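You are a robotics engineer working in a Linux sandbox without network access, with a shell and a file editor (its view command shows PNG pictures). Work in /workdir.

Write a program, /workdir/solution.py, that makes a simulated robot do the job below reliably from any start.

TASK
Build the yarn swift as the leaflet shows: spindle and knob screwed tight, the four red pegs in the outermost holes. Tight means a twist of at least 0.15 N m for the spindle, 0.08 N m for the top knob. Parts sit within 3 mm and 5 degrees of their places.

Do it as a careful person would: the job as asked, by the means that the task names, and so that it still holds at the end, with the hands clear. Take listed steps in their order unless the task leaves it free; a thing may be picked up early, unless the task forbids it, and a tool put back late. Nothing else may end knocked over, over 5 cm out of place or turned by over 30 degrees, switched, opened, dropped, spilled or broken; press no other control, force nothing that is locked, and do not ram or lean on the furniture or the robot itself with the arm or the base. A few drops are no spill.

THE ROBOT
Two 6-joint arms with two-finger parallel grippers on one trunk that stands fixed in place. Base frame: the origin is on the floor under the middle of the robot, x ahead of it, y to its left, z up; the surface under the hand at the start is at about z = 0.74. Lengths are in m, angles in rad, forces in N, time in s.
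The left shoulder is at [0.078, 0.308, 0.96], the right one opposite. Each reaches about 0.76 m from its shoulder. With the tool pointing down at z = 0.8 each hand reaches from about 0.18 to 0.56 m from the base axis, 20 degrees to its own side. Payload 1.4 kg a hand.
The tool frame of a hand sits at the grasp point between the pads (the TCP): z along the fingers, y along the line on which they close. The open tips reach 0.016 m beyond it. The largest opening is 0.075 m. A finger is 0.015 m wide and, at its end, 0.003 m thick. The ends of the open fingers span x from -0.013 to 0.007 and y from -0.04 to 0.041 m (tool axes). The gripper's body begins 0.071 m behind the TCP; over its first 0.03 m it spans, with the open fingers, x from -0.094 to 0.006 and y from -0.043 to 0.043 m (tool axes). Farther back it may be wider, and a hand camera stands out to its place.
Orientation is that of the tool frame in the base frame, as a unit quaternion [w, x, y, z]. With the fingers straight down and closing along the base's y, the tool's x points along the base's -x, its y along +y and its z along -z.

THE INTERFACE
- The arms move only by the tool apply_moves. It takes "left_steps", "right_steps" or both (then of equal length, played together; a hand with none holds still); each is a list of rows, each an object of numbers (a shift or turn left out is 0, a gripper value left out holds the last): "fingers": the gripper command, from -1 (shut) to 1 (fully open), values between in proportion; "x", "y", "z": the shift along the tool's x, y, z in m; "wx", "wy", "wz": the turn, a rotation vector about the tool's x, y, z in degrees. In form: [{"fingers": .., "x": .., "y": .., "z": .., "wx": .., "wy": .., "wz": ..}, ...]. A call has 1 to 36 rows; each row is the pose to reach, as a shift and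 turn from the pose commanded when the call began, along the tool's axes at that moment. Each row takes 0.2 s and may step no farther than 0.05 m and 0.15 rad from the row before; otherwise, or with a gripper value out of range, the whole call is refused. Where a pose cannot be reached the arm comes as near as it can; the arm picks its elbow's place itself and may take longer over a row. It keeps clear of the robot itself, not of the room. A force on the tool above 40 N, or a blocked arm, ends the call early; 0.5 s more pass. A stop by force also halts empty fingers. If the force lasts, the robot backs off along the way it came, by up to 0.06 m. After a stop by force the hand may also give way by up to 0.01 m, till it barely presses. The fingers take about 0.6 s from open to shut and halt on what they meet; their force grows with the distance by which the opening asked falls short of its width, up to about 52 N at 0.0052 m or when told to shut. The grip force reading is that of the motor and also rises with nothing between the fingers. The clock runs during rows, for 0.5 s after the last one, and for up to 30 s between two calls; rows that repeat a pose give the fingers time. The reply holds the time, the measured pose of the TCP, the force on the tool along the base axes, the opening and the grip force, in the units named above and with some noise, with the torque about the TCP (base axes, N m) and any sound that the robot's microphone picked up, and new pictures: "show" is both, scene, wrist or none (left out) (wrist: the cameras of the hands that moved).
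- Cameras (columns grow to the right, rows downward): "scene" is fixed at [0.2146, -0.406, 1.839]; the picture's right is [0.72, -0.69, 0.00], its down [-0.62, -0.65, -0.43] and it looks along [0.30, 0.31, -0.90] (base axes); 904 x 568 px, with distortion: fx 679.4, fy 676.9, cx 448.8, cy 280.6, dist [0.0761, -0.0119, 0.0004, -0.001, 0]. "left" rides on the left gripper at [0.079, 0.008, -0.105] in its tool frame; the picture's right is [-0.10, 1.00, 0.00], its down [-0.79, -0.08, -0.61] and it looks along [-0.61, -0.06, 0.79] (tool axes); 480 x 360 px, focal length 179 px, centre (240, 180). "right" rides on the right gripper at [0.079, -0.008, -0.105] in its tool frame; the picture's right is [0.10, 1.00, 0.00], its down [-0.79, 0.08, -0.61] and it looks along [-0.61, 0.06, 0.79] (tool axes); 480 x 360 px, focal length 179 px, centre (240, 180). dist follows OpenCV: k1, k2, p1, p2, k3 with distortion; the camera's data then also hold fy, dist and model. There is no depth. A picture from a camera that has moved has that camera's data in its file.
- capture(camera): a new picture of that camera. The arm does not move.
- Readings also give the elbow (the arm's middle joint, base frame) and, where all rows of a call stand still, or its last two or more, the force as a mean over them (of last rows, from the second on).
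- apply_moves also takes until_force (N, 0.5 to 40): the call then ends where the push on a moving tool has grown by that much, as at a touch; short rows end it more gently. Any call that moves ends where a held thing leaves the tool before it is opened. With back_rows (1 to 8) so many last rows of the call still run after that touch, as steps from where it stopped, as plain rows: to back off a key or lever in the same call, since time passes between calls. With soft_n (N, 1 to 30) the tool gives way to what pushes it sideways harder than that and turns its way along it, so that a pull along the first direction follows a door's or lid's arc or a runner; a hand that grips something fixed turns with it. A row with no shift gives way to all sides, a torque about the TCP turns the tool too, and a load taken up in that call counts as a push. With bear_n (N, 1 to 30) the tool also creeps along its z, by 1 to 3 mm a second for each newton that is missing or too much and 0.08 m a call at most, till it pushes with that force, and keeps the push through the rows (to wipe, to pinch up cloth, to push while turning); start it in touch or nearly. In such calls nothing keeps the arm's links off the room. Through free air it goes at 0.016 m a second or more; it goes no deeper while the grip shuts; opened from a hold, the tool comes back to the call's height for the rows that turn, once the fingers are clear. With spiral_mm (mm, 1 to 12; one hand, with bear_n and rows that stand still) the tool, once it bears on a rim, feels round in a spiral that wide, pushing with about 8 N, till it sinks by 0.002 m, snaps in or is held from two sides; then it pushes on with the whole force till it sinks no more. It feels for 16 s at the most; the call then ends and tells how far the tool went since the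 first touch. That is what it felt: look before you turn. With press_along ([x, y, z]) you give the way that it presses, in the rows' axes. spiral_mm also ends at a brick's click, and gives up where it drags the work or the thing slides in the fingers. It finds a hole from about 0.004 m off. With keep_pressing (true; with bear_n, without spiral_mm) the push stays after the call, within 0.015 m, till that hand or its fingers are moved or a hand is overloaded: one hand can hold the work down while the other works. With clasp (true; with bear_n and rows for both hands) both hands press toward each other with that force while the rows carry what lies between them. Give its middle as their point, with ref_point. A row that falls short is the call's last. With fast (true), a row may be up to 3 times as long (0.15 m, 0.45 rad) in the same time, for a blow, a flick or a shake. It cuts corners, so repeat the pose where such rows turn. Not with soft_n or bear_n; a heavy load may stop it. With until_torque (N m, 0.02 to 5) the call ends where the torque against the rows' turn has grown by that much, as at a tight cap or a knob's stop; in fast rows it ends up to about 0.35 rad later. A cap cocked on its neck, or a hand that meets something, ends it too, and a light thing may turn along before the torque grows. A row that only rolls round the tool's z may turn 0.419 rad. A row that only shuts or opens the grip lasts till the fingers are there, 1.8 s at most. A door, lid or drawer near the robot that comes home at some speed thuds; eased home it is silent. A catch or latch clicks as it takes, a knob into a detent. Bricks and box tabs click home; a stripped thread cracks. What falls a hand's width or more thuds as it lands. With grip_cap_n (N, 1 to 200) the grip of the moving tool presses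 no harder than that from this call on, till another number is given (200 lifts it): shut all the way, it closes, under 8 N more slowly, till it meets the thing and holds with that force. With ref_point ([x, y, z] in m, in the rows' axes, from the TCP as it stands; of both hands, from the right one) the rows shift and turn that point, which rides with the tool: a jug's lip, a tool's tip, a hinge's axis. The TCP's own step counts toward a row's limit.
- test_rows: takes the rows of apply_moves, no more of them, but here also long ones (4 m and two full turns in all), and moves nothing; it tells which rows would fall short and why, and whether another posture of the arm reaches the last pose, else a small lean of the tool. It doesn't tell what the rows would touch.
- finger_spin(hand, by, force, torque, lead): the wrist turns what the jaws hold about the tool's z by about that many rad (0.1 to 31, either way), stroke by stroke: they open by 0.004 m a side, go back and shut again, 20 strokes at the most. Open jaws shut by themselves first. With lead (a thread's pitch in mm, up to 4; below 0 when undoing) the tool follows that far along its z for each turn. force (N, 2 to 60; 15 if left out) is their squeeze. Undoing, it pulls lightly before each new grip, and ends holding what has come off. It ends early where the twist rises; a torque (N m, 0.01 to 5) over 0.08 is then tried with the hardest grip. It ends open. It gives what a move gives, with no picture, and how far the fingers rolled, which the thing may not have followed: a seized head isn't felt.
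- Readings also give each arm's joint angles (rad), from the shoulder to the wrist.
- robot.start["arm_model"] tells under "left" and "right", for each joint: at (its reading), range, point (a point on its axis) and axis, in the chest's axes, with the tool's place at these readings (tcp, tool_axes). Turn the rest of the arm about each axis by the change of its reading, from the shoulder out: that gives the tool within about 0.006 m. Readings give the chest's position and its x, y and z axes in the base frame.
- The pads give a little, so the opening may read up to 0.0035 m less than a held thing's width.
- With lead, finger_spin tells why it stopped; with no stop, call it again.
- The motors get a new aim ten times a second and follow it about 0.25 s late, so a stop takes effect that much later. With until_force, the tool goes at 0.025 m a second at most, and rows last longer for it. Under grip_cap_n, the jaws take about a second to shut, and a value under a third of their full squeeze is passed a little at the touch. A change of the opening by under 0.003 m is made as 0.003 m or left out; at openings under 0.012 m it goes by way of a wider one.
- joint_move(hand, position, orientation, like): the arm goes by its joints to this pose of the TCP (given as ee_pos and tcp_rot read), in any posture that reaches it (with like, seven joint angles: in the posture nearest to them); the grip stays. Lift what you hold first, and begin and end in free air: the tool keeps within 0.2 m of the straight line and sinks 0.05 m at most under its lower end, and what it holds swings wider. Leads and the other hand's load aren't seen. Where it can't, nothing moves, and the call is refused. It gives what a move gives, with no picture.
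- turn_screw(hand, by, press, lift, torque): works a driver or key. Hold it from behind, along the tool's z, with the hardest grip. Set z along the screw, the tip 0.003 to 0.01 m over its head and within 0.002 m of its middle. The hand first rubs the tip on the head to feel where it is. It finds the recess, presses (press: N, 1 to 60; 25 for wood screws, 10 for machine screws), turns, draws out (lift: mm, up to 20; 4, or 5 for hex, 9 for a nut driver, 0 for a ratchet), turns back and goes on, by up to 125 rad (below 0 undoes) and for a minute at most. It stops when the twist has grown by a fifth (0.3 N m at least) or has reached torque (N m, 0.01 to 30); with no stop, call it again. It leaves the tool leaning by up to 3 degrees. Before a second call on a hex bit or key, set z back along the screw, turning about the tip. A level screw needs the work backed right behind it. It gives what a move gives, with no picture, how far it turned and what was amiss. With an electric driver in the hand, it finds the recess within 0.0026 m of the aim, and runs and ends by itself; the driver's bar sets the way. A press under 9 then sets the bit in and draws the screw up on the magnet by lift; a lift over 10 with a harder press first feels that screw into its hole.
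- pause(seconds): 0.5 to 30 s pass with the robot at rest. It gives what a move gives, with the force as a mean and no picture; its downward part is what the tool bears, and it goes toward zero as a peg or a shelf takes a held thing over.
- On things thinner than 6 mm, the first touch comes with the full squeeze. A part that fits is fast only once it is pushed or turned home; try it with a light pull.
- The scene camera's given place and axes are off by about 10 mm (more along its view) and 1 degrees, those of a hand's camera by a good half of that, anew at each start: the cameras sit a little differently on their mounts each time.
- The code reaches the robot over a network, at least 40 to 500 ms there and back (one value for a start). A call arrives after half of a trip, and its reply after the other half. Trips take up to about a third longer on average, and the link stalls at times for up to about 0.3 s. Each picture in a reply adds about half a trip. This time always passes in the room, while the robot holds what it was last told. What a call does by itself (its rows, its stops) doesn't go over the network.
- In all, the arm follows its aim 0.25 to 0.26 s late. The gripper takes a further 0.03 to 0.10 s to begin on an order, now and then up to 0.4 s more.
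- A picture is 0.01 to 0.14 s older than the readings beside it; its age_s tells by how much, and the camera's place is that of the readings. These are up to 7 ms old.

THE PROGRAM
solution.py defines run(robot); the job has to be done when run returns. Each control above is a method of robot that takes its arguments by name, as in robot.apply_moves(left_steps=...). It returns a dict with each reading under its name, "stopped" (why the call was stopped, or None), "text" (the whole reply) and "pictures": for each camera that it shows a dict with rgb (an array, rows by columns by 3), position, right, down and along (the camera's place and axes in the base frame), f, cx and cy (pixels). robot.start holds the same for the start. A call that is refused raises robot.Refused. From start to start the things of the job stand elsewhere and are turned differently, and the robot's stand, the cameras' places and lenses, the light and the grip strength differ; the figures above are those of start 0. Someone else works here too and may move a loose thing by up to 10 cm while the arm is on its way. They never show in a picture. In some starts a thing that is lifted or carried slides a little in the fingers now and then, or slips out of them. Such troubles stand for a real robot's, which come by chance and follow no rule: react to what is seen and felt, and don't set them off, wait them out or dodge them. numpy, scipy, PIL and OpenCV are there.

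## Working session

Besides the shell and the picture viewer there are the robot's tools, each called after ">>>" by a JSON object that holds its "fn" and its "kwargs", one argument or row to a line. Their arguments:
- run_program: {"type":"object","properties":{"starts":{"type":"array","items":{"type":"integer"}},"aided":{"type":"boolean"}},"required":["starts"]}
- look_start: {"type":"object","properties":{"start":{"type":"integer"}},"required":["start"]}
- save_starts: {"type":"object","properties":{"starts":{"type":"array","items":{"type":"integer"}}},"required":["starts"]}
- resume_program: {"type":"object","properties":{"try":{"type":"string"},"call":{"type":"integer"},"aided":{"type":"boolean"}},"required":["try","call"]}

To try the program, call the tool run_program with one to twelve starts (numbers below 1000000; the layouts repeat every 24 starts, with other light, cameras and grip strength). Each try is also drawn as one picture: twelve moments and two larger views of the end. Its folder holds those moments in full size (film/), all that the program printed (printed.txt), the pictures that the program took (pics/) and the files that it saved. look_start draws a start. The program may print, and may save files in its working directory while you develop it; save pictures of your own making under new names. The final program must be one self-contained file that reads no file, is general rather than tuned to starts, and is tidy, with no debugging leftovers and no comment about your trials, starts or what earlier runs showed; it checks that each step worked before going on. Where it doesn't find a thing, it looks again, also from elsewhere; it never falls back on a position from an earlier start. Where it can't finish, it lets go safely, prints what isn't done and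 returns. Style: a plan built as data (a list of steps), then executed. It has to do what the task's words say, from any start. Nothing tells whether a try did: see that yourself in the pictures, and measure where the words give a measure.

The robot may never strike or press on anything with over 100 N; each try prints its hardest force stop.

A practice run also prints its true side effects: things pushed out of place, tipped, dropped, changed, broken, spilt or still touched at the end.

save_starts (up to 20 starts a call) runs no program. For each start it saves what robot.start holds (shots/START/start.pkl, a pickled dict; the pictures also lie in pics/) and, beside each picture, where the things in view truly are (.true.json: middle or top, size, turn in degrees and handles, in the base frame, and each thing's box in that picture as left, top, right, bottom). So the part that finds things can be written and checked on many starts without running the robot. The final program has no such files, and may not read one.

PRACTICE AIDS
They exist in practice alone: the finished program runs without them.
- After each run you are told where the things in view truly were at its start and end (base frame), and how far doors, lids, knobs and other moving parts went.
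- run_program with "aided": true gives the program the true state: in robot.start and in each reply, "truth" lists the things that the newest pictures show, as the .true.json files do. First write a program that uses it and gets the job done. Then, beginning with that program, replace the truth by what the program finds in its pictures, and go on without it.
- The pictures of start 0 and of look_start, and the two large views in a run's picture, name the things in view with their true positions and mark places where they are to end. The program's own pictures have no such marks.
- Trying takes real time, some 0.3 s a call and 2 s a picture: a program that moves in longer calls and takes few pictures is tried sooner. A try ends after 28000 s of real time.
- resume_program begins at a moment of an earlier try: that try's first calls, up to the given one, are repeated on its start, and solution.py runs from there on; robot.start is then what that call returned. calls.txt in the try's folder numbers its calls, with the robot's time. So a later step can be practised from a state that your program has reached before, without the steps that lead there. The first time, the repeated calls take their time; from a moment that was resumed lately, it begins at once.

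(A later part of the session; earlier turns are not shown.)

```bash
cd /workdir && ls && wc -l src/*.py && cat build.sh && cat src/a_geometry.py src/b_shapes.py
```

```text
build.sh
dev
pics
runs
shots
solution.py
src
start0
tmp
  155 src/a_geometry.py
  213 src/b_shapes.py
  490 src/c_vision.py
  126 src/d_hands.py
  125 src/e_planning.py
  107 src/f_bench.py
 1216 total
#!/bin/bash
cd /workdir; cat src/[a-z]_*.py > dev/swift.py
"""Builds the yarn swift of the leaflet with two arms, guided by the cameras on the hands.

One Kalman filter holds the poses of all parts and the errors of the arms and their cameras. It is
corrected by matching the edges of simple solids to each picture. The steps in PLAN use it to grasp,
carry, fit and screw the parts, and each step checks its result before the next one begins.
"""
from dataclasses import dataclass
from functools import cached_property
from itertools import product

import cv2
import numpy as np
from scipy.spatial.transform import Rotation

MM = 1e-3
DEG = np.pi / 180
UP = np.array([0.0, 0.0, 1.0])


class Trouble(Exception):
    """A step did not work out."""


# ---------------------------------------------------------------------------------------------
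# Frames
# ---------------------------------------------------------------------------------------------

def rx(angle):
    c, s = np.cos(angle), np.sin(angle)
    return np.array([[1, 0, 0], [0, c, -s], [0, s, c]])


def ry(angle):
    c, s = np.cos(angle), np.sin(angle)
    return np.array([[c, 0, s], [0, 1, 0], [-s, 0, c]])


def rz(angle):
    c, s = np.cos(angle), np.sin(angle)
    return np.array([[c, -s, 0], [s, c, 0], [0, 0, 1]])


def frame(position=(0, 0, 0), rotation=np.eye(3)):
    pose = np.eye(4)
    pose[:3, :3], pose[:3, 3] = rotation, position
    return pose


def flat(x=0.0, y=0.0, z=0.0, yaw=0.0):
    return frame((x, y, z), rz(yaw))


def inv(pose):
    return frame(-pose[:3, 3] @ pose[:3, :3], pose[:3, :3].T)


def apply(pose, points):
    return np.asarray(points) @ pose[:3, :3].T + pose[:3, 3]


def nudge(step):
    """The pose that a shift and a rotation vector stand for."""
    return frame(step[:3], cv2.Rodrigues(np.array(step[3:], float))[0])


def twist(pose):
    """The shift and the rotation vector of a pose."""
    return np.r_[pose[:3, 3], Rotation.from_matrix(pose[:3, :3]).as_rotvec()]


def adjoint(pose):
    """Takes a small twist in a frame's own axes to the axes of its parent."""
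    result = np.zeros((6, 6))
    result[:3, :3] = result[3:, 3:] = pose[:3, :3]
    result[:3, 3:] = np.cross(pose[:3, 3], pose[:3, :3].T).T
    return result


def unit(vectors):
    return vectors / np.maximum(np.linalg.norm(vectors, axis=-1, keepdims=True), 1e-12)


def wrap(angle, period=2 * np.pi):
    return (angle + period / 2) % period - period / 2


def yaw_of(pose):
    return np.arctan2(pose[1, 0], pose[0, 0])


def tilt_of(pose):
    return np.arccos(np.clip(pose[2, 2], -1, 1))


def spread(x, y, z, about_x, about_y, about_z):
    """Standard deviations of a pose, given in mm and degrees."""
    return np.array([x * MM, y * MM, z * MM, about_x * DEG, about_y * DEG, about_z * DEG])


# ---------------------------------------------------------------------------------------------
# Arm kinematics
# ---------------------------------------------------------------------------------------------

SIDES = {"left": 1, "right": -1}
DOWN = np.diag([-1.0, 1.0, -1.0])
LOWEST = np.array([-2.5, -1.53, 0.30, -1.53, -1.5, -2.05])
HIGHEST = np.array([2.5, 2.05, 3.05, 1.535, 1.5, 2.05])
UPPER_ARM, FOREARM, ELBOW_BEND = 0.264, np.hypot(0.245, 0.06), np.arctan2(0.06, 0.245)
LINKS = np.array([[0, 0, 0], [0.02, 0, 0], [0, 0, UPPER_ARM], [0.245, 0, 0.06], [0, 0, -0.074], [0, 0, 0]])
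WRIST_TO_TOOL = np.array([-0.044, 0, -0.1663])


def shoulder(side):
    return np.array([0.06, 0.3 * SIDES[side], 0.96])


def pointing(yaw, lean):
    """The tool's axes with the fingers down, tilted by lean toward the heading yaw."""
    return rz(yaw) @ ry(-lean) @ DOWN


def forward(side, angles):
    """The tool's pose and, as columns, the twist that each joint gives it."""
    point, axes, screws = shoulder(side), np.eye(3), np.zeros((6, 6))
    turns = angles - np.array([0, 0, 1, 1, 0, 0]) * np.pi / 2
    for joint, about in enumerate((2, 1, 1, 1, 0, 2)):
        point = point + axes @ LINKS[joint]
        screws[:3, joint], screws[3:, joint] = point, axes[:, about]
        axes = axes @ (rx, ry, rz)[about](turns[joint])
    screws[:3] = np.cross(screws[:3].T, screws[3:].T).T
    return frame(point + axes @ WRIST_TO_TOOL, axes @ DOWN), screws


def backward(side, poses):
    """The joint angles for one tool pose or an array of them; a straight elbow where out of reach."""
    axes = poses[..., :3, :3] @ DOWN
    x, y, z = np.moveaxis(poses[..., :3, 3] - axes @ WRIST_TO_TOOL - shoulder(side), -1, 0)
    heading = np.arctan2(y, x)
    c, s = np.cos(heading)[..., None], np.sin(heading)[..., None]
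    ahead, across = c * axes[..., 0, :] + s * axes[..., 1, :], c * axes[..., 1, :] - s * axes[..., 0, :]
    pitch = np.arctan2(ahead[..., 2], axes[..., 2, 2])
    out = np.hypot(x, y) - LINKS[1, 0] - LINKS[4, 2] * np.sin(pitch)
    up = z - LINKS[4, 2] * np.cos(pitch)
    bend = np.arccos(np.clip((out ** 2 + up ** 2 - UPPER_ARM ** 2 - FOREARM ** 2) / (2 * UPPER_ARM * FOREARM), -1, 1))
    lift = np.arctan2(out, up) - np.arctan2(FOREARM * np.sin(bend), UPPER_ARM + FOREARM * np.cos(bend))
    elbow = bend + ELBOW_BEND
    return np.stack([heading, lift, elbow, pitch + np.pi - lift - elbow,
                     -np.arcsin(across[..., 2]), np.arctan2(across[..., 0], across[..., 1])], -1)


def slack(angles):
    """How far the joint nearest to its limit is from it."""
    return np.minimum(angles - LOWEST, HIGHEST - angles).min(-1)


# ---------------------------------------------------------------------------------------------
# Shapes
# ---------------------------------------------------------------------------------------------

UNKNOWN, FELT, TABLE, PINE, WALNUT, RED, WHITE, BRASS, BLACK, STEEL, HOLE, GRIPPER = range(12)
# Brightness, warmth and greenness of each material against the felt, on a logarithmic scale.
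COLOURS = np.array([[0, 0, 0], [0, 0, 0], [0.2, 0.13, 0.45], [0.45, 0.65, 0.18], [-0.1, 0.7, -0.05],
                    [-0.1, 1.05, -0.8], [0.85, 0.2, 0.05], [0.2, 1.25, 0.9], [-0.6, 0.1, 0],
                    [0, 0.1, 0], [-2, 0, 0], [-2, 0.05, 0]])


class Shape:
    """The convex solids and the sharp edges of a thing, given in mm in its own frame."""

    def __init__(self):
        self.lofts, self.cones, self.holes, self.lines, self.solids = [], [], [], [], []

    def line(self, *corners):
        for start, end in zip(corners, corners[1:]):
            self.lines.append(self.dotted(np.array(start) * MM, np.array(end) * MM))
        return self

    @staticmethod
    def dotted(start, end):
        count = max(1, int(np.linalg.norm(end - start) / MM))
        step = (end - start) / count
        return start + np.outer(np.arange(count) + 0.5, step), np.tile(step, (count, 1))

    def circle(self, x, z, radius):
        count = 4 * max(8, int(1.5 * radius))
        for quarter in np.split((np.arange(count) + 0.5) * 2 * np.pi / count, 4):
            c, s = radius * np.cos(quarter), radius * np.sin(quarter)
            self.lines.append((np.c_[x + c, s, z + 0 * c] * MM, np.c_[-s, c, 0 * c] * 2 * np.pi / count * MM))
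        return self

    def loft(self, low, high, material):
        """The solid between two level rectangles, each given as (x0, x1, y0, y1, z)."""
        low, high = np.array(low) * MM, np.array(high) * MM
        signs = np.array([-1, 1, -1, 1])
        slopes = (high[:4] - low[:4]) / (high[4] - low[4])
        normals = np.vstack([signs[:, None] * np.c_[[1, 1, 0, 0], [0, 0, 1, 1], -slopes], -UP, UP])
        limits = np.r_[signs * (low[:4] - slopes * low[4]), -low[4], high[4]]
        self.lofts.append((normals, limits, material))
        self.solids.append(np.array([point for x0, x1, y0, y1, z in np.linspace(low, high, 4)
                                     for point in product(np.linspace(x0, x1, 2 + int((x1 - x0) / 0.02)),
                                                          np.linspace(y0, y1, 2 + int((y1 - y0) / 0.02)), [z])]))
        return self

    def box(self, x, y, z, material):
        return self.loft((*x, *y, z[0]), (*x, *y, z[1]), material)

    def outline(self, corners, y):
        """The edges of a prism with these (x, z) corners."""
        for (x0, z0), (x1, z1) in zip(corners, corners[1:] + corners[:1]):
            self.line((x1, y[0], z1), (x0, y[0], z0), (x0, y[1], z0), (x1, y[1], z1))
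        return self

    def block(self, x, y, z, material):
        return self.box(x, y, z, material).outline([(x[0], z[0]), (x[1], z[0]), (x[1], z[1]), (x[0], z[1])], y)

    def lathe(self, profile, material):
        """A round solid about z with these (radius, z) corners."""
        for (r0, z0), (r1, z1) in zip(profile, profile[1:]):
            if z1 > z0:
                self.cones.append((np.array([z0, z1, r0, r1]) * MM, material))
                self.solids.append(np.array([(r * np.cos(angle), r * np.sin(angle), z) for r, z in ((r0, z0), (r1, z1))
                                             for angle in np.arange(0, 360, 30) * DEG]) * MM)
        for radius, z in profile:
            self.circle(0, z, radius)
        return self

    def hole(self, x, z, radius):
        self.holes.append(np.array([x, z, radius]) * MM)
        return self.circle(x, z, radius)

    @cached_property
    def cloud(self):
        return np.vstack(self.solids)

    @cached_property
    def corners(self):
        return np.array(list(product(*zip(self.cloud.min(0) - MM, self.cloud.max(0) + MM))))

    def edges(self, eye):
        """Points on the edges as seen from eye, their steps along the edge and the edge's number."""
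        lines = list(self.lines)
        for (z0, z1, r0, r1), _ in self.cones:
            sine = (r0 + (r1 - r0) * (eye[2] - z0) / (z1 - z0)) / max(np.hypot(eye[0], eye[1]), 1e-9)
            if abs(sine) < 1:
                for angle in np.arctan2(eye[1], eye[0]) + np.array([1, -1]) * np.arccos(sine):
                    out = np.array([np.cos(angle), np.sin(angle), 0])
                    lines.append(self.dotted(r0 * out + z0 * UP, r1 * out + z1 * UP))
        points, steps = zip(*lines)
        return np.vstack(points), np.vstack(steps), np.repeat(np.arange(len(lines)), [len(p) for p in points])

    def cast(self, eye, rays):
        """The depth, material and normal of the first surface on each ray from eye."""
        depth, material, normal = np.full(len(rays), np.inf), np.zeros(len(rays), int), np.zeros(rays.shape)

        def record(reached, hit, stuff):
            hit &= (reached > 0) & (reached < depth)
            depth[hit], material[hit] = reached[hit], stuff
            return hit

        with np.errstate(all="ignore"):
            for normals, limits, stuff in self.lofts:
                rate = normals @ rays.T
                crossing = (limits - normals @ eye)[:, None] / rate
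                entries = np.where(rate < 0, crossing, -np.inf)
                entry = entries.max(0)
                hit = record(entry, entry <= np.where(rate >= 0, crossing, np.inf).min(0), stuff)
                normal[hit] = unit(normals)[entries[:, hit].argmax(0)]
            for (z0, z1, r0, r1), stuff in self.cones:
                slope = (r1 - r0) / (z1 - z0)
                level = r0 + slope * (eye[2] - z0)
                a = rays[:, 0] ** 2 + rays[:, 1] ** 2 - (slope * rays[:, 2]) ** 2
                b = rays[:, :2] @ eye[:2] - level * slope * rays[:, 2]
                entry = (-b - np.sqrt(b * b - a * (eye[:2] @ eye[:2] - level ** 2))) / a
                hit = record(entry, abs(eye[2] + entry * rays[:, 2] - (z0 + z1) / 2) <= (z1 - z0) / 2, stuff)
                outward = unit(eye[:2] + entry[hit, None] * rays[hit, :2])
                normal[hit] = unit(np.c_[outward, np.full(len(outward), -slope)])
                for z, radius, facing in ((z0, r0, -1), (z1, r1, 1)):
                    if (eye[2] - z) * facing > 0:
                        entry = (z - eye[2]) / rays[:, 2]
                        off = np.hypot(eye[0] + entry * rays[:, 0], eye[1] + entry * rays[:, 1])
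                        normal[record(entry, off <= radius, stuff)] = facing * UP
            spots = eye + depth[:, None] * rays
            for x, z, radius in self.holes:
                material[(abs(spots[:, 2] - z) < 1e-5) & (np.hypot(spots[:, 0] - x, spots[:, 1]) < radius)] = HOLE
        return depth, material, normal


def lapped_bar(length, width, height, material, notch_up):
    """A bar along x with a half-lap notch that takes another of its kind."""
    end, notch, half, y = length / 2, width / 2 + 0.5, height / 2, (-width / 2, width / 2)
    whole, cut = (0, height) if notch_up else (height, 0)
    shape = Shape().box((-end, -notch), y, (0, height), material).box((notch, end), y, (0, height), material)
    shape.box((-notch, notch), y, sorted((whole, half)), material)
    return shape.outline([(-end, whole), (end, whole), (end, cut), (notch, cut), (notch, half),
                          (-notch, half), (-notch, cut), (-end, cut)], y)


def long_arm(notch_up):
    shape = lapped_bar(420, 28.2, 18, PINE, notch_up).hole(0, 9 if notch_up else 18, 5.7)
    for x in (120, 155, 190):
        shape.hole(x, 18, 5).hole(-x, 18, 5)
    return shape


def finger(sign):
    """A finger in the tool's axes, with its gripping face at y = 0."""
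    sections = [(-65, -94, 25), (-48.5, -70, 23.4), (-14, -27, 8.75), (1.5, -18.2, 5.2), (16, -5.3, 2.9)]
    rectangles = [(back, 6, *sorted((0, sign * thick)), z) for z, back, thick in sections]
    shape = Shape()
    for low, high in zip(rectangles, rectangles[1:]):
        shape.loft(low, high, GRIPPER)
    shape.line(*[(6, sign * thick, z) for z, _, thick in sections[1:]])
    return shape.line(*[(back, 0, z) for z, back, _ in sections[2:]])


FINGERS = {sign: finger(sign) for sign in (1, -1)}
PALM = Shape().box((-94, 7), (-45, 45), (-102, -56), GRIPPER).box((-80, -8), (-36, 36), (-200, -102), GRIPPER)
CAMERA = Shape().box((-16, 16), (-16, 16), (-32, -1), GRIPPER)
BOARD_X, BOARD_Y, BOARD_THICKNESS = 0.18, 0.37, 0.008
BOARD = Shape().block((-180, 180), (-370, 370), (-8, 0), FELT)
TABLE_TOP = Shape().box((-215, 400), (-520, 620), (-30, -8), TABLE)
# The holders that are fixed to the board, with their places on it.
HOLDERS = {
    "peg block": (flat(0.095, 0.2975), Shape().block((-55, 55), (-47.5, 47.5), (0, 14), PINE)),
    "spindle holder": (flat(0.13, 0.19), Shape().lathe([(20, 0), (20, 11)], PINE)),
    "washer pin": (flat(-0.125, -0.27), Shape().lathe([(7, 0), (7, 9), (3.5, 9), (3.5, 17)], STEEL)),
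}
PEG_SEATS = [HOLDERS["peg block"][0] @ flat(x * MM, y * MM) for x in (-35, 35) for y in (-27.5, 27.5)]
# The room that is left to the leaflet behind the board and to the cloths beside it.
KEEP_OUT = Shape().box((-170, 120), (385, 650), (-8, 50), UNKNOWN)
for rise in range(0, 260, 30):
    KEEP_OUT.box((200 + rise / 2, 450), (-600, -35), (-8, rise + 15), UNKNOWN)


@dataclass(frozen=True)
class Kind:
    """A sort of thing. Lengths are in mm, heights count from its underside."""
    shape: Shape
    material: int
    length: float           # its outline from above ...
    width: float
    level: float            # ... at the height where that shows best
    girth: float            # how wide it is between the fingers
    tips: float             # the height of the fingertips when they hold it
    waist: float            # the height of the middle of the grip
    offsets: tuple = (0,)   # how far along it from its middle the grip may lie

    @property
    def round(self):
        return self.length == self.width


FOOT = dict(material=WALNUT, length=240, width=40, level=14, girth=40, tips=3, waist=11, offsets=(-55, -38, 38, 55))
ARM = dict(material=PINE, length=420, width=28, level=13, girth=28, tips=2.5, waist=10, offsets=(-50, -32, 32, 50))
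KINDS = {
    "studded foot": Kind(lapped_bar(240, 40, 20, WALNUT, True).lathe([(3, 10), (3, 31)], STEEL), **FOOT),
    "cross foot": Kind(lapped_bar(240, 40, 20, WALNUT, False).hole(0, 20, 3.6), **FOOT),
    "lower arm": Kind(long_arm(True), **ARM),
    "upper arm": Kind(long_arm(False), **ARM),
    "collar": Kind(Shape().lathe([(22, 0), (22, 40)], WALNUT).hole(0, 40, 5.4), WALNUT, 44, 44, 22, 44, 10, 24),
    "ring": Kind(Shape().lathe([(17, 0), (17, 8)], WHITE).hole(0, 8, 5.4), WHITE, 34, 34, 8, 34, 1, 5),
    "washer": Kind(Shape().lathe([(13.4, 0), (13.4, 3)], BRASS).hole(0, 3, 5.4), BRASS, 27, 27, 2, 27, -2, 1.5),
    "knob": Kind(Shape().lathe([(15, 0), (15, 11), (13.8, 15), (9, 18), (1, 19)], BLACK), BLACK, 30, 30, 9, 30, 2, 8),
    "spindle": Kind(Shape().lathe([(10, 0), (10, 20), (4.9, 20), (4.9, 70), (2.8, 70), (2.8, 80)], STEEL),
                    STEEL, 20, 20, 20, 10, 34, 50),
    "peg": Kind(Shape().lathe([(4.5, 0), (4.5, 20), (6.8, 20), (5.8, 81), (7.6, 87), (7.3, 92), (4.5, 95.5)], RED),
                RED, 15, 15, 90, 13, 54, 70),
}
```

```bash
cd /workdir && cat src/c_vision.py
```

```text
# ---------------------------------------------------------------------------------------------
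# Pictures
# ---------------------------------------------------------------------------------------------

RANDOM = np.random.default_rng(0)


def colour(rgb):
    """Brightness, warmth and greenness, on the scale of COLOURS."""
    red, green, blue = np.moveaxis(np.log(np.maximum(rgb, 0) + 8), -1, 0)
    return np.stack([(red + green + blue) / 3, red - blue, 1.2 * (2 * green - red - blue)], -1)


def ramp(values, low, high):
    return np.clip((values - low) / (high - low), 0, 1)


def lookup(image, pixels, method=cv2.INTER_LINEAR):
    pixels = pixels.astype(np.float32)
    return cv2.remap(image, pixels[..., 0], pixels[..., 1], method, borderMode=cv2.BORDER_REPLICATE)


class Picture:
    def __init__(self, data):
        self.rgb = data["rgb"].astype(np.float32)
        self.light = self.rgb ** 2 / 255
        self.focal = data["f"]
        self.centre = np.array([data["cx"], data["cy"]]) - 0.5
        self.size = np.array(self.rgb.shape[1::-1])

    def project(self, points):
        return points[..., :2] / np.maximum(points[..., 2:], 1e-6) * self.focal + self.centre

    def rays(self, pixels):
        return np.c_[(pixels - self.centre) / self.focal, np.ones(len(pixels))]

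    def holds(self, pixels, border=5):
        return ((pixels > border) & (pixels < self.size - 1 - border)).all(-1)

    @cached_property
    def colours(self):
        """The colour of each pixel, with the tint of the grey things taken out."""
        colours = colour(cv2.GaussianBlur(self.rgb, (0, 0), 1.0))
        tint = np.array([-0.07, 0.02])
        for _ in range(3):
            tint = np.median(colours[(abs(colours[..., 1:] - tint) < [0.3, 0.2]).all(-1)][:, 1:], 0)
        return (colours - np.r_[0, tint]).astype(np.float32)

    def likeness(self, material):
        """How much each pixel looks like the material, and whether it tells at all."""
        bright, warm, green = np.moveaxis(self.colours, -1, 0)
        wood, tells = ramp(warm, 0.25, 0.45), np.ones_like(warm)
        if material == TABLE:
            return ramp(green, 0.12, 0.3) * (1 - wood), 1 - wood
        if material == BRASS:
            return ramp(warm, 0.4, 0.7) * ramp(green, 0.25, 0.45), tells
        if material == WHITE:
            return bright / 0.8, 1 - wood
        if material == BLACK:
            return np.minimum(warm, 0.1) * 2 - bright / 0.8, 1 - wood
        return wood * ramp(green, 0.6, 0.4), tells


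@dataclass
class Edges:
    """Points on the predicted edges in a picture, and the real edges found across each."""
    owner: np.ndarray
    along: np.ndarray       # the point's x in the frame of its owner
    pixels: np.ndarray
    normals: np.ndarray
    slopes: np.ndarray      # how far each state of the filter shifts the point, in pixels
    noise: np.ndarray
    weight: np.ndarray
    places: np.ndarray      # half-pixel steps across the edge, refined at the real edges
    strength: np.ndarray

    def __len__(self):
        return len(self.owner)

    def __getitem__(self, chosen):
        return Edges(*(values[chosen] for values in vars(self).values()))

    def nearest(self, shift, blur):
        """The place of the best real edge near each shifted point, and how well it fits."""
        fit = self.strength * np.exp(-0.5 * ((self.places - shift[:, None]) / blur) ** 2)
        best = np.arange(len(self)), fit.argmax(1)
        return self.places[best], fit[best]

    def confirmed(self, step):
        return self.nearest(self.slopes @ step, 0.4 + self.noise[:, None])[1] > 0.35

    def search(self, cov, start):
        """The likely change of the state that lays most points on real edges, and their number."""
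        root = np.linalg.cholesky(cov + 1e-14 * np.eye(len(cov)))
        effect = self.slopes @ root
        basis = root @ np.linalg.eigh(effect.T @ effect)[1][:, -7:]
        effect, shift = self.slopes @ basis, self.slopes @ start
        span = self.places.shape[1]
        steps = (np.arange(span) - span // 2) / 2
        rows = np.arange(len(self)) * (span + 2)
        best, mean, scatter = np.zeros(7), np.zeros(7), 1.5 * np.eye(7)
        first = np.clip(np.sqrt((effect ** 2).sum(1).mean()) / 2, 0.6, 4)
        for blur in np.geomspace(first, 0.6, int(3 + 2.5 * first)):
            kernel = np.exp(-0.5 * ((steps[:, None] - steps) / blur) ** 2)
            table = np.pad(np.minimum(self.strength @ kernel, 1), ((0, 0), (1, 1))).ravel()
            trials = np.vstack([0 * best, best, RANDOM.multivariate_normal(mean, scatter, 250)])
            columns = np.clip(2 * (shift + trials @ effect.T) + span // 2 + 1.5, 0, span + 1).astype(int)
            scores = table[rows + columns].sum(1) - 0.5 * (trials ** 2).sum(1)
            elite = trials[np.argsort(-scores)[:25]]
            scatter = 0.25 * scatter + 0.75 * (elite - mean).T @ (elite - mean) / len(elite)
            best, mean = elite[0], elite.mean(0)
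        step, _ = self.solve(cov, -start, start + basis @ best)
        return step, self.nearest(self.slopes @ step, 0.25 + self.noise[:, None])[1].sum()

    def solve(self, cov, gone, step):
        """A robust Kalman update from step on, for a state that lies by gone off its prior mean."""
        for blur in (1.0, 0.7, 0.5, 0.4):
            places, fit = self.nearest(self.slopes @ step, blur + self.noise[:, None])
            weighted = self.slopes.T * (self.weight * fit)
            after = np.linalg.solve(np.eye(len(cov)) + cov @ weighted @ self.slopes, cov)
            step = after @ (weighted @ (places + self.slopes @ gone)) - gone
        return step, (after + after.T) / 2


def scan(picture, pixels, normals, materials, sides, reach):
    """Looks across predicted edges for real ones with the right change of colour."""
    steps = np.arange(-2 * reach - 5, 2 * reach + 6) / 2
    grid = pixels[:, None] + steps[:, None] * normals[:, None]
    along = (normals[:, ::-1] * [1, -1])[:, None]
    light = sum(lookup(picture.light, grid + k * along, cv2.INTER_CUBIC) for k in (-1, 0, 1)) / 3
    pairs = (light[:, 1:] + light[:, :-1]) / 2
    rise = np.linalg.norm(pairs[:, 5:-2] - pairs[:, 2:-5], axis=2)
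    before, here, after = rise[:, :-2], rise[:, 1:-1], rise[:, 2:]
    places = steps[5:-5] + np.clip((before - after) / np.minimum(before - 2 * here + after, -1e-6), -1, 1) / 4
    shades = colour(np.sqrt(255 * np.maximum(pairs, 0)))
    change = shades[:, 9:] - shades[:, :-9]
    expected = COLOURS[materials[1]] - COLOURS[materials[0]]
    expected[:, 0] -= sides[1] * 1.0 - sides[0]
    hue = (expected[:, 1:] ** 2).sum(1, keepdims=True)
    by_hue = ramp((change[..., 1:] * expected[:, None, 1:]).sum(2) / np.maximum(hue, 1e-6), 0.15, 0.4)
    by_shade = ramp(change[..., 0] * np.sign(expected[:, :1]), 0.08, 0.3)
    by_any = ramp(np.linalg.norm(change, axis=2), 0.15, 0.5)
    loose = np.isin(materials, (UNKNOWN, STEEL)).any(0)
    plain = np.isin(materials, (HOLE, GRIPPER, WHITE)).any(0) | (hue[:, 0] < 0.1)
    strength = np.select([(loose | plain & (abs(expected[:, 0]) < 0.35))[:, None], plain[:, None]],
                         [by_any, by_shade], by_hue)
    strongest = cv2.dilate(here, np.ones((1, 9)))
    return places, strength * ((here >= before) & (here > after)) * ramp(here / (strongest + 1e-6), 0.4, 0.9)


# ---------------------------------------------------------------------------------------------
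# The estimate of the world
# ---------------------------------------------------------------------------------------------

class Node:
    """A frame with a pose in its parent. Its error, a twist in its own axes, is part of the filter."""

    def __init__(self, name, parent, pose, shape=None, kind=None):
        self.name, self.parent, self.pose, self.kind = name, parent, pose, kind
        self.shape = kind.shape if kind else shape
        self.states = None
        self.stray = None       # how it may get displaced unnoticed, as a covariance
        self.known = True

    def world(self):
        return self.parent.world() @ self.pose if self.parent else self.pose

    def under(self, node):
        return self is node or self.parent is not None and self.parent.under(node)

    def motions(self):
        return adjoint(self.world())

    def correct(self, step):
        self.pose = self.pose @ nudge(step)


class Tool(Node):
    """A tool frame at the end of joints whose readings are off by a lasting and a passing error."""
    OFFSETS = np.array([0.012, 0.01, 0.01, 0.04, 0.035, 0.035])
    WOBBLE = np.array([0.004, 0.003, 0.003, 0.005, 0.004, 0.004])

    def __init__(self, side, parent, angles):
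        super().__init__(side, parent, None, PALM)
        self.angles, self.errors = angles, np.zeros(12)
        self.errors[3] = 0.05
        self.correct(0)

    def offsets(self):
        return self.errors[:6] + self.errors[6:]

    def motions(self):
        return np.tile(adjoint(self.parent.world()) @ self.screws, 2)

    def correct(self, step):
        self.errors = self.errors + step
        self.pose, self.screws = forward(self.name, self.angles + self.offsets())


class Sighting:
    """The edge points of a thing that a picture should show, and those of them that it does."""

    def __init__(self, along=(), hits=(), strayed=False):
        self.along, self.hits, self.strayed = np.array(along), np.array(hits), strayed
        self.count = len(hits)
        self.share = self.hits.mean() if self.count else 0.0
        self.score = self.count * (2 * self.share - 1)

    def within(self, distance):
        """The same for the points that are no farther than this along the thing from its middle."""
        near = abs(self.along) < distance
        return Sighting(self.along[near], self.hits[near])


class World:
    """Where everything is, in the frame of the work board: the origin lies in the middle of its top."""

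    def __init__(self):
        self.nodes, self.cov = [], np.zeros((0, 0))
        self.board = self.add(Node("board", None, np.eye(4), BOARD))
        self.table = self.add(Node("table", self.board, np.eye(4), TABLE_TOP))
        self.holders = [self.add(Node(name, self.board, *holder)) for name, holder in HOLDERS.items()]
        self.trunk = self.add(Node("trunk", None, flat(-0.43, -0.06, -0.748)), spread(60, 100, 3, 0.1, 0.1, 2.5))

    def add(self, node, sigmas=None):
        self.nodes.append(node)
        if sigmas is not None:
            node.states = slice(len(self.cov), len(self.cov) + len(sigmas))
            self.cov = np.pad(self.cov, (0, len(sigmas)))
            self.loosen(node, sigmas)
        return node

    def bodies(self):
        return [node for node in self.nodes if node.shape and node.known]

    def jacobian(self, node):
        """The twist of a node for each state of the filter."""
        result = np.zeros((6, len(self.cov)))
        while node:
            if node.states:
                result[:, node.states] = node.motions()
            node = node.parent
        return result

    def correct(self, step):
        for node in self.nodes:
            if node.states:
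                node.correct(step[node.states])

    def widened(self, cov, node, extra):
        cov = cov.copy()
        cov[node.states, node.states] += extra
        return cov

    def loosen(self, node, sigmas):
        self.cov = self.widened(self.cov, node, np.diag(sigmas ** 2))

    def reset(self, node, parent, pose, sigmas):
        """Forgets what was known of a node and puts it somewhere anew."""
        node.parent, node.pose, node.known = parent, pose, True
        self.cov[node.states] = self.cov[:, node.states] = 0
        self.loosen(node, sigmas)

    def reparent(self, node, parent):
        """Lets a node move with another parent from now on."""
        change = np.eye(len(self.cov))
        change[node.states] = adjoint(inv(node.world())) @ (self.jacobian(node) - self.jacobian(parent))
        self.cov = change @ self.cov @ change.T
        node.parent, node.pose = parent, inv(parent.world()) @ node.world()

    def relative(self, node, other, axes):
        """The twist of node against other, in the frame axes, for each state of the filter."""
        return adjoint(inv(axes)) @ (self.jacobian(node) - self.jacobian(other))

    def inform(self, slopes, misses, sigmas):
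        """A Kalman update with something that is known apart from the pictures."""
        gain = np.linalg.solve(slopes @ self.cov @ slopes.T + np.diag(np.square(sigmas)), slopes @ self.cov).T
        self.correct(gain @ misses)
        self.cov = self.cov - gain @ slopes @ self.cov

    def move(self, tool, angles):
        """Takes new joint readings; the passing errors change the more, the farther the arm went."""
        passing = slice(tool.states.start + 6, tool.states.stop)
        kept = np.exp(-abs(angles - tool.angles).max() / 0.25)
        self.cov[passing] *= kept
        self.cov[:, passing] *= kept
        self.cov[passing, passing] += np.diag(tool.WOBBLE ** 2 * (1.2 - kept ** 2))
        tool.angles = angles
        tool.correct(np.r_[np.zeros(6), (kept - 1) * tool.errors[6:]])

    def cast(self, view, rays, bodies):
        """What the rays of a camera at view meet first: depth, material, normal and the node's number."""
        depth, material = np.full(len(rays), np.inf), np.zeros(len(rays), int)
        normal, owner = np.zeros(rays.shape), np.full(len(rays), -1)
        for node in bodies:
            pose = node.world()
            seen = inv(view) @ pose
            corners = apply(seen, node.shape.corners)
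            bounds = corners[:, :2] / np.maximum(corners[:, 2:], 1e-4)
            near = np.flatnonzero(((rays[:, :2] >= bounds.min(0)) & (rays[:, :2] <= bounds.max(0))).all(1))
            if len(near) and corners[:, 2].max() > 0:
                found = node.shape.cast(inv(seen)[:3, 3], rays[near] @ seen[:3, :3])
                first = found[0] < depth[near]
                hit = near[first]
                depth[hit], material[hit], owner[hit] = found[0][first], found[1][first], self.nodes.index(node)
                normal[hit] = found[2][first] @ pose[:3, :3].T
        return depth, material, normal, owner

    def outlines(self, picture, view, nodes):
        """Evenly spaced points on the edges of the nodes that fall into the picture."""
        rows = [np.zeros((0, 8))]
        for node in nodes:
            seen = inv(view) @ node.world()
            own, steps, lines = node.shape.edges(inv(seen)[:3, 3])
            points = apply(seen, own)
            pixels = picture.project(points)
            steps = picture.project(points + steps @ seen[:3, :3].T) - pixels
            spacing = 6 if node is self.board else 1.5 if node.shape.corners.max() < 0.1 else 3
            passed = np.cumsum(np.minimum(np.linalg.norm(steps, axis=1) / spacing, 1)).astype(int)
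            kept = (np.diff(passed, prepend=0) > 0) & picture.holds(pixels) & (points[:, 2] > 0.02)
            number = self.nodes.index(node)
            rows.append(np.c_[points, unit(steps[:, ::-1]) * [-1, 1], own[:, 0], 0 * lines + number,
                              lines + 1000 * number][kept])
        rows = np.vstack(rows)
        return rows[:, :3], rows[:, 3:5], rows[:, 5], rows[:, 6].astype(int), rows[:, 7].astype(int)

    def edges(self, picture, camera, nodes, reach=10):
        """The edges of the nodes that the camera should see, matched with the picture."""
        view = camera.world()
        points, normals, along, owner, lines = self.outlines(picture, view, nodes)
        pixels = picture.project(points)
        rays = picture.rays(np.vstack([pixels + k * normals for k in (-2.6, -0.5, 0, 0.5, 2.6)]))
        depth, material, facing, met = (values.reshape(5, len(points), *values.shape[1:])
                                        for values in self.cast(view, rays, self.bodies()))
        own, side = met == owner, facing[..., 2] < 0.6
        alike = (material[:, None] == material) & ((facing[:, None] * facing).sum(-1) > 0.5 * np.isfinite(depth) - 0.01)
        crowded = ~(alike[0, 1] & alike[3, 4])
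        border = material[1] != material[3]
        fringe = border & (own[[1, 3]] & side[[1, 3]] & own[[0, 4]] & ~side[[0, 4]]).any(0)
        grounded = border & (own[[0, 4]] & side[[0, 4]] & (depth[[4, 0]] < depth[2] + 0.008)).any(0)
        outline = (own | (depth > points[:, 2] - 0.005)).all(0) & (material[0] != material[4]) & ~fringe
        crease = own.all(0) & ~border & ~crowded
        kept = (depth[2] > points[:, 2] - MM) & own[[1, 3]].any(0) & ~alike[1, 3] & (outline | crease)
        if not kept.any():
            return Edges(owner[kept], along[kept], *np.zeros((2, 0, 2)), np.zeros((0, len(self.cov))),
                         *np.zeros((2, 0)), *np.zeros((2, 0, 1)))
        noise = np.where(crowded | grounded | (material == STEEL).any(0), 0.55, 0.25)[kept]
        points, pixels, normals, along, owner, lines = (
            values[kept] for values in (points, pixels, normals, along, owner, lines))
        material, sides = material[[0, 4]][:, kept], side[[0, 4]][:, kept]
        noise[owner == self.nodes.index(self.board)] = 0.6
        _, line, counts = np.unique(lines, return_inverse=True, return_counts=True)
        pull = np.c_[normals, -(normals * points[:, :2]).sum(1) / points[:, 2]] * picture.focal / points[:, 2:]
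        pull, slopes = np.c_[pull, np.cross(points, pull)], np.zeros((len(points), len(self.cov)))
        for number in np.unique(owner):
            slopes[owner == number] = pull[owner == number] @ self.relative(self.nodes[number], camera, view)
        return Edges(owner, along, pixels, normals, slopes, noise, 1 / (noise ** 2 * (1 + 0.12 * counts[line])),
                     *scan(picture, pixels, normals, material, sides, reach))

    def observe(self, picture, camera, focus=()):
        """Corrects the estimate with a picture, and tells how well each part in it was seen."""
        nodes = [self.board, *self.holders] + [node for node in self.bodies() if node.kind]
        edges = self.edges(picture, camera, nodes)
        prior, strayed = self.cov, set()
        step = still = np.zeros(len(prior))

        def members(node):
            inner = [other for other in focus if other.under(node) and other is not node]
            return np.isin(edges.owner, [number for number, other in enumerate(self.nodes)
                                         if other.under(node) and not any(map(other.under, inner))])

        used = members(self.board)
        if used.any():
            step, _ = edges[used].search(prior, step)
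        step, cov = edges[used].solve(prior, still, step)
        for node in list(focus) + [node for node in nodes if node.stray is not None and node not in focus]:
            chosen = members(node)
            part = edges[chosen]
            if len(part) < 10 or node not in focus and (len(part) < 30 or part.confirmed(step).mean() > 0.6):
                continue
            step, score = part.search(cov, step)
            if node.stray is not None:
                wider, better = part.search(self.widened(cov, node, node.stray), step)
                if better > score + 3 + 0.1 * len(part) and part.confirmed(wider).mean() > 0.5:
                    prior, step = self.widened(prior, node, node.stray), wider
                    strayed.add(node)
            used |= chosen
            step, cov = edges[used].solve(prior, still, step)
        self.correct(step)
        if len(edges) and abs(edges.slopes @ step).max() > 1:
            edges = self.edges(picture, camera, nodes, reach=3)
            step, cov = edges.solve(prior, step, still)
            self.correct(step)
        self.cov = cov
        confirmed = edges.confirmed(step) if len(edges) else edges.noise
        shown = {node: edges.owner == self.nodes.index(node) for node in nodes}
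        return {node: Sighting(edges.along[own], confirmed[own], node in strayed) for node, own in shown.items()}

    def adjust(self, picture, camera, nodes, cov, reaches):
        """Fits the edges of some nodes alone, from afar; returns the covariance after it."""
        gone = step = np.zeros(len(cov))
        for reach in reaches:
            edges = self.edges(picture, camera, nodes, reach)
            if len(edges) < 10:
                return cov, Sighting()
            step = edges.search(cov * (reach / reaches[0]) ** 2, 0 * step)[0] if reach > 3 else 0 * step
            step, after = edges.solve(cov, gone, step)
            self.correct(step)
            gone = gone + step
        return after, Sighting(edges.along, edges.confirmed(step))

    def register(self, picture, camera):
        """Lays the board's outline on the border between the felt and the table, from any first guess."""
        view = camera.world()
        pixels = RANDOM.uniform(0, picture.size - 1, (4000, 2))
        green, tells = (lookup(image, pixels[None])[0] for image in picture.likeness(TABLE))
        rays = picture.rays(pixels)
        free = np.isinf(self.cast(view, rays, [node for node in self.bodies() if not node.under(self.board)])[0])
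        kept = free & (tells > 0.9) & (rays @ view[2, :3] < -0.45)
        rays, green = rays[kept], green[kept]
        slopes = self.relative(camera, self.board, view)
        prior = slopes @ self.cov @ slopes.T
        mean, scatter = np.zeros(6), prior
        for soft in np.geomspace(0.02, 0.002, 16):
            trials = RANDOM.multivariate_normal(mean, scatter, 300)
            eyes = apply(view, trials[:, :3])[:, :, None]
            aims = view[:3, :3] @ Rotation.from_rotvec(trials[:, 3:]).as_matrix() @ rays.T
            spots = eyes - aims * eyes[:, 2:] / np.minimum(aims[:, 2:], -0.05)
            beyond = np.maximum(abs(spots[:, 0]) - BOARD_X, abs(spots[:, 1]) - BOARD_Y)
            inside = ramp(beyond, soft, -soft)
            scores = (inside * (0.5 - 2 * green) - (1 - inside) * (1 - green) * ramp(beyond, 0.04, 0.025)).sum(1)
            elite = trials[np.argsort((trials @ np.linalg.inv(prior) * trials).sum(1) - scores)[:30]]
            scatter = 0.3 * scatter + 0.7 * (elite - mean).T @ (elite - mean) / len(elite)
            mean = elite.mean(0)
        self.inform(slopes, mean, spread(5, 5, 5, 0.8, 0.8, 0.8))
        self.cov, seen = self.adjust(picture, camera, [self.board], self.cov, (8, 3))
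        return seen

    def lying(self, x, y, yaw=0.0):
        """The pose of a thing that rests at this place on the board, or on the table beside it."""
        beside = abs(x) > BOARD_X or abs(y) > BOARD_Y
        return flat(x, y, -BOARD_THICKNESS * beside, yaw)

    def candidates(self, picture, camera, node):
        """Places on the board where a patch of the node's colour and size shows, the best first."""
        kind = node.kind
        cell = max(3, kind.length / 70) * MM
        xs, ys = np.arange(-0.215, 0.28, cell), np.arange(-0.56, 0.5, cell)
        grid = np.stack(np.meshgrid(xs, ys, [kind.level * MM], indexing="ij"), -1)[:, :, 0]
        pixels = picture.project(apply(inv(camera.world()), grid))
        shown = picture.holds(pixels, 1)
        others = [other for other in self.bodies() if other not in (node, self.board, self.table)]
        shown[shown] = np.isinf(self.cast(camera.world(), picture.rays(pixels[shown]), others)[0])
        like, tells = (lookup(image, pixels) for image in picture.likeness(kind.material))
        tells = tells * shown
        half = int((kind.length / 2 + 18) * MM / cell)
        u, v = np.mgrid[-half:half + 1, -half:half + 1] * cell / MM

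        def mean(weights):
            kernel = (weights / weights.sum()).astype(np.float32)
            total, seen = (cv2.filter2D(image, -1, kernel, borderType=cv2.BORDER_CONSTANT) for image in (like * tells, tells))
            return total / np.maximum(seen, 0.01), seen

        best, turn = np.zeros(shown.shape), np.zeros(shown.shape)
        for yaw in [0] if kind.round else np.arange(0, np.pi, 16 / kind.length):
            along, across = u * np.cos(yaw) + v * np.sin(yaw), v * np.cos(yaw) - u * np.sin(yaw)
            if kind.round:
                beyond, weight = np.hypot(u, v) - kind.width / 2, 1.0
                sectors = [np.cos(np.arctan2(v, u) - angle) > 0.7 for angle in np.arange(0, 360, 60) * DEG]
            else:
                beyond = np.maximum(abs(along) - kind.length / 2, abs(across) - kind.width / 2)
                weight, sectors = 1.0 + 4 * (abs(along) > kind.length / 2 - 15), [True]
            inner, seen = mean(weight * (beyond < -1))
            outer = np.sort([mean(weight * sector * (beyond > 3) * (beyond < 14))[0] for sector in sectors], 0)
            score = (inner - outer[len(outer) // 2:].mean(0)) * ramp(seen, 0.4, 0.75)
            turn[score > best], best = yaw, np.maximum(best, score)
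        peaks = np.argwhere((best > 0.15) & (best == cv2.dilate(best, np.ones((11, 11)))))
        peaks = sorted(map(tuple, peaks), key=lambda peak: -best[peak])[:6]
        return [self.lying(*grid[peak][:2], turn[peak]) for peak in peaks]

    def try_at(self, picture, camera, node, parent, pose, sigmas):
        """Fits one node near a pose without changing the estimate; returns the fitted pose and its sighting."""
        before = node.parent, node.pose, node.known
        node.parent, node.pose, node.known = parent, pose, True
        _, seen = self.adjust(picture, camera, [node], self.widened(0 * self.cov, node, np.diag(sigmas ** 2)), (10, 5, 3))
        pose = node.pose
        node.parent, node.pose, node.known = before
        return pose, seen
```

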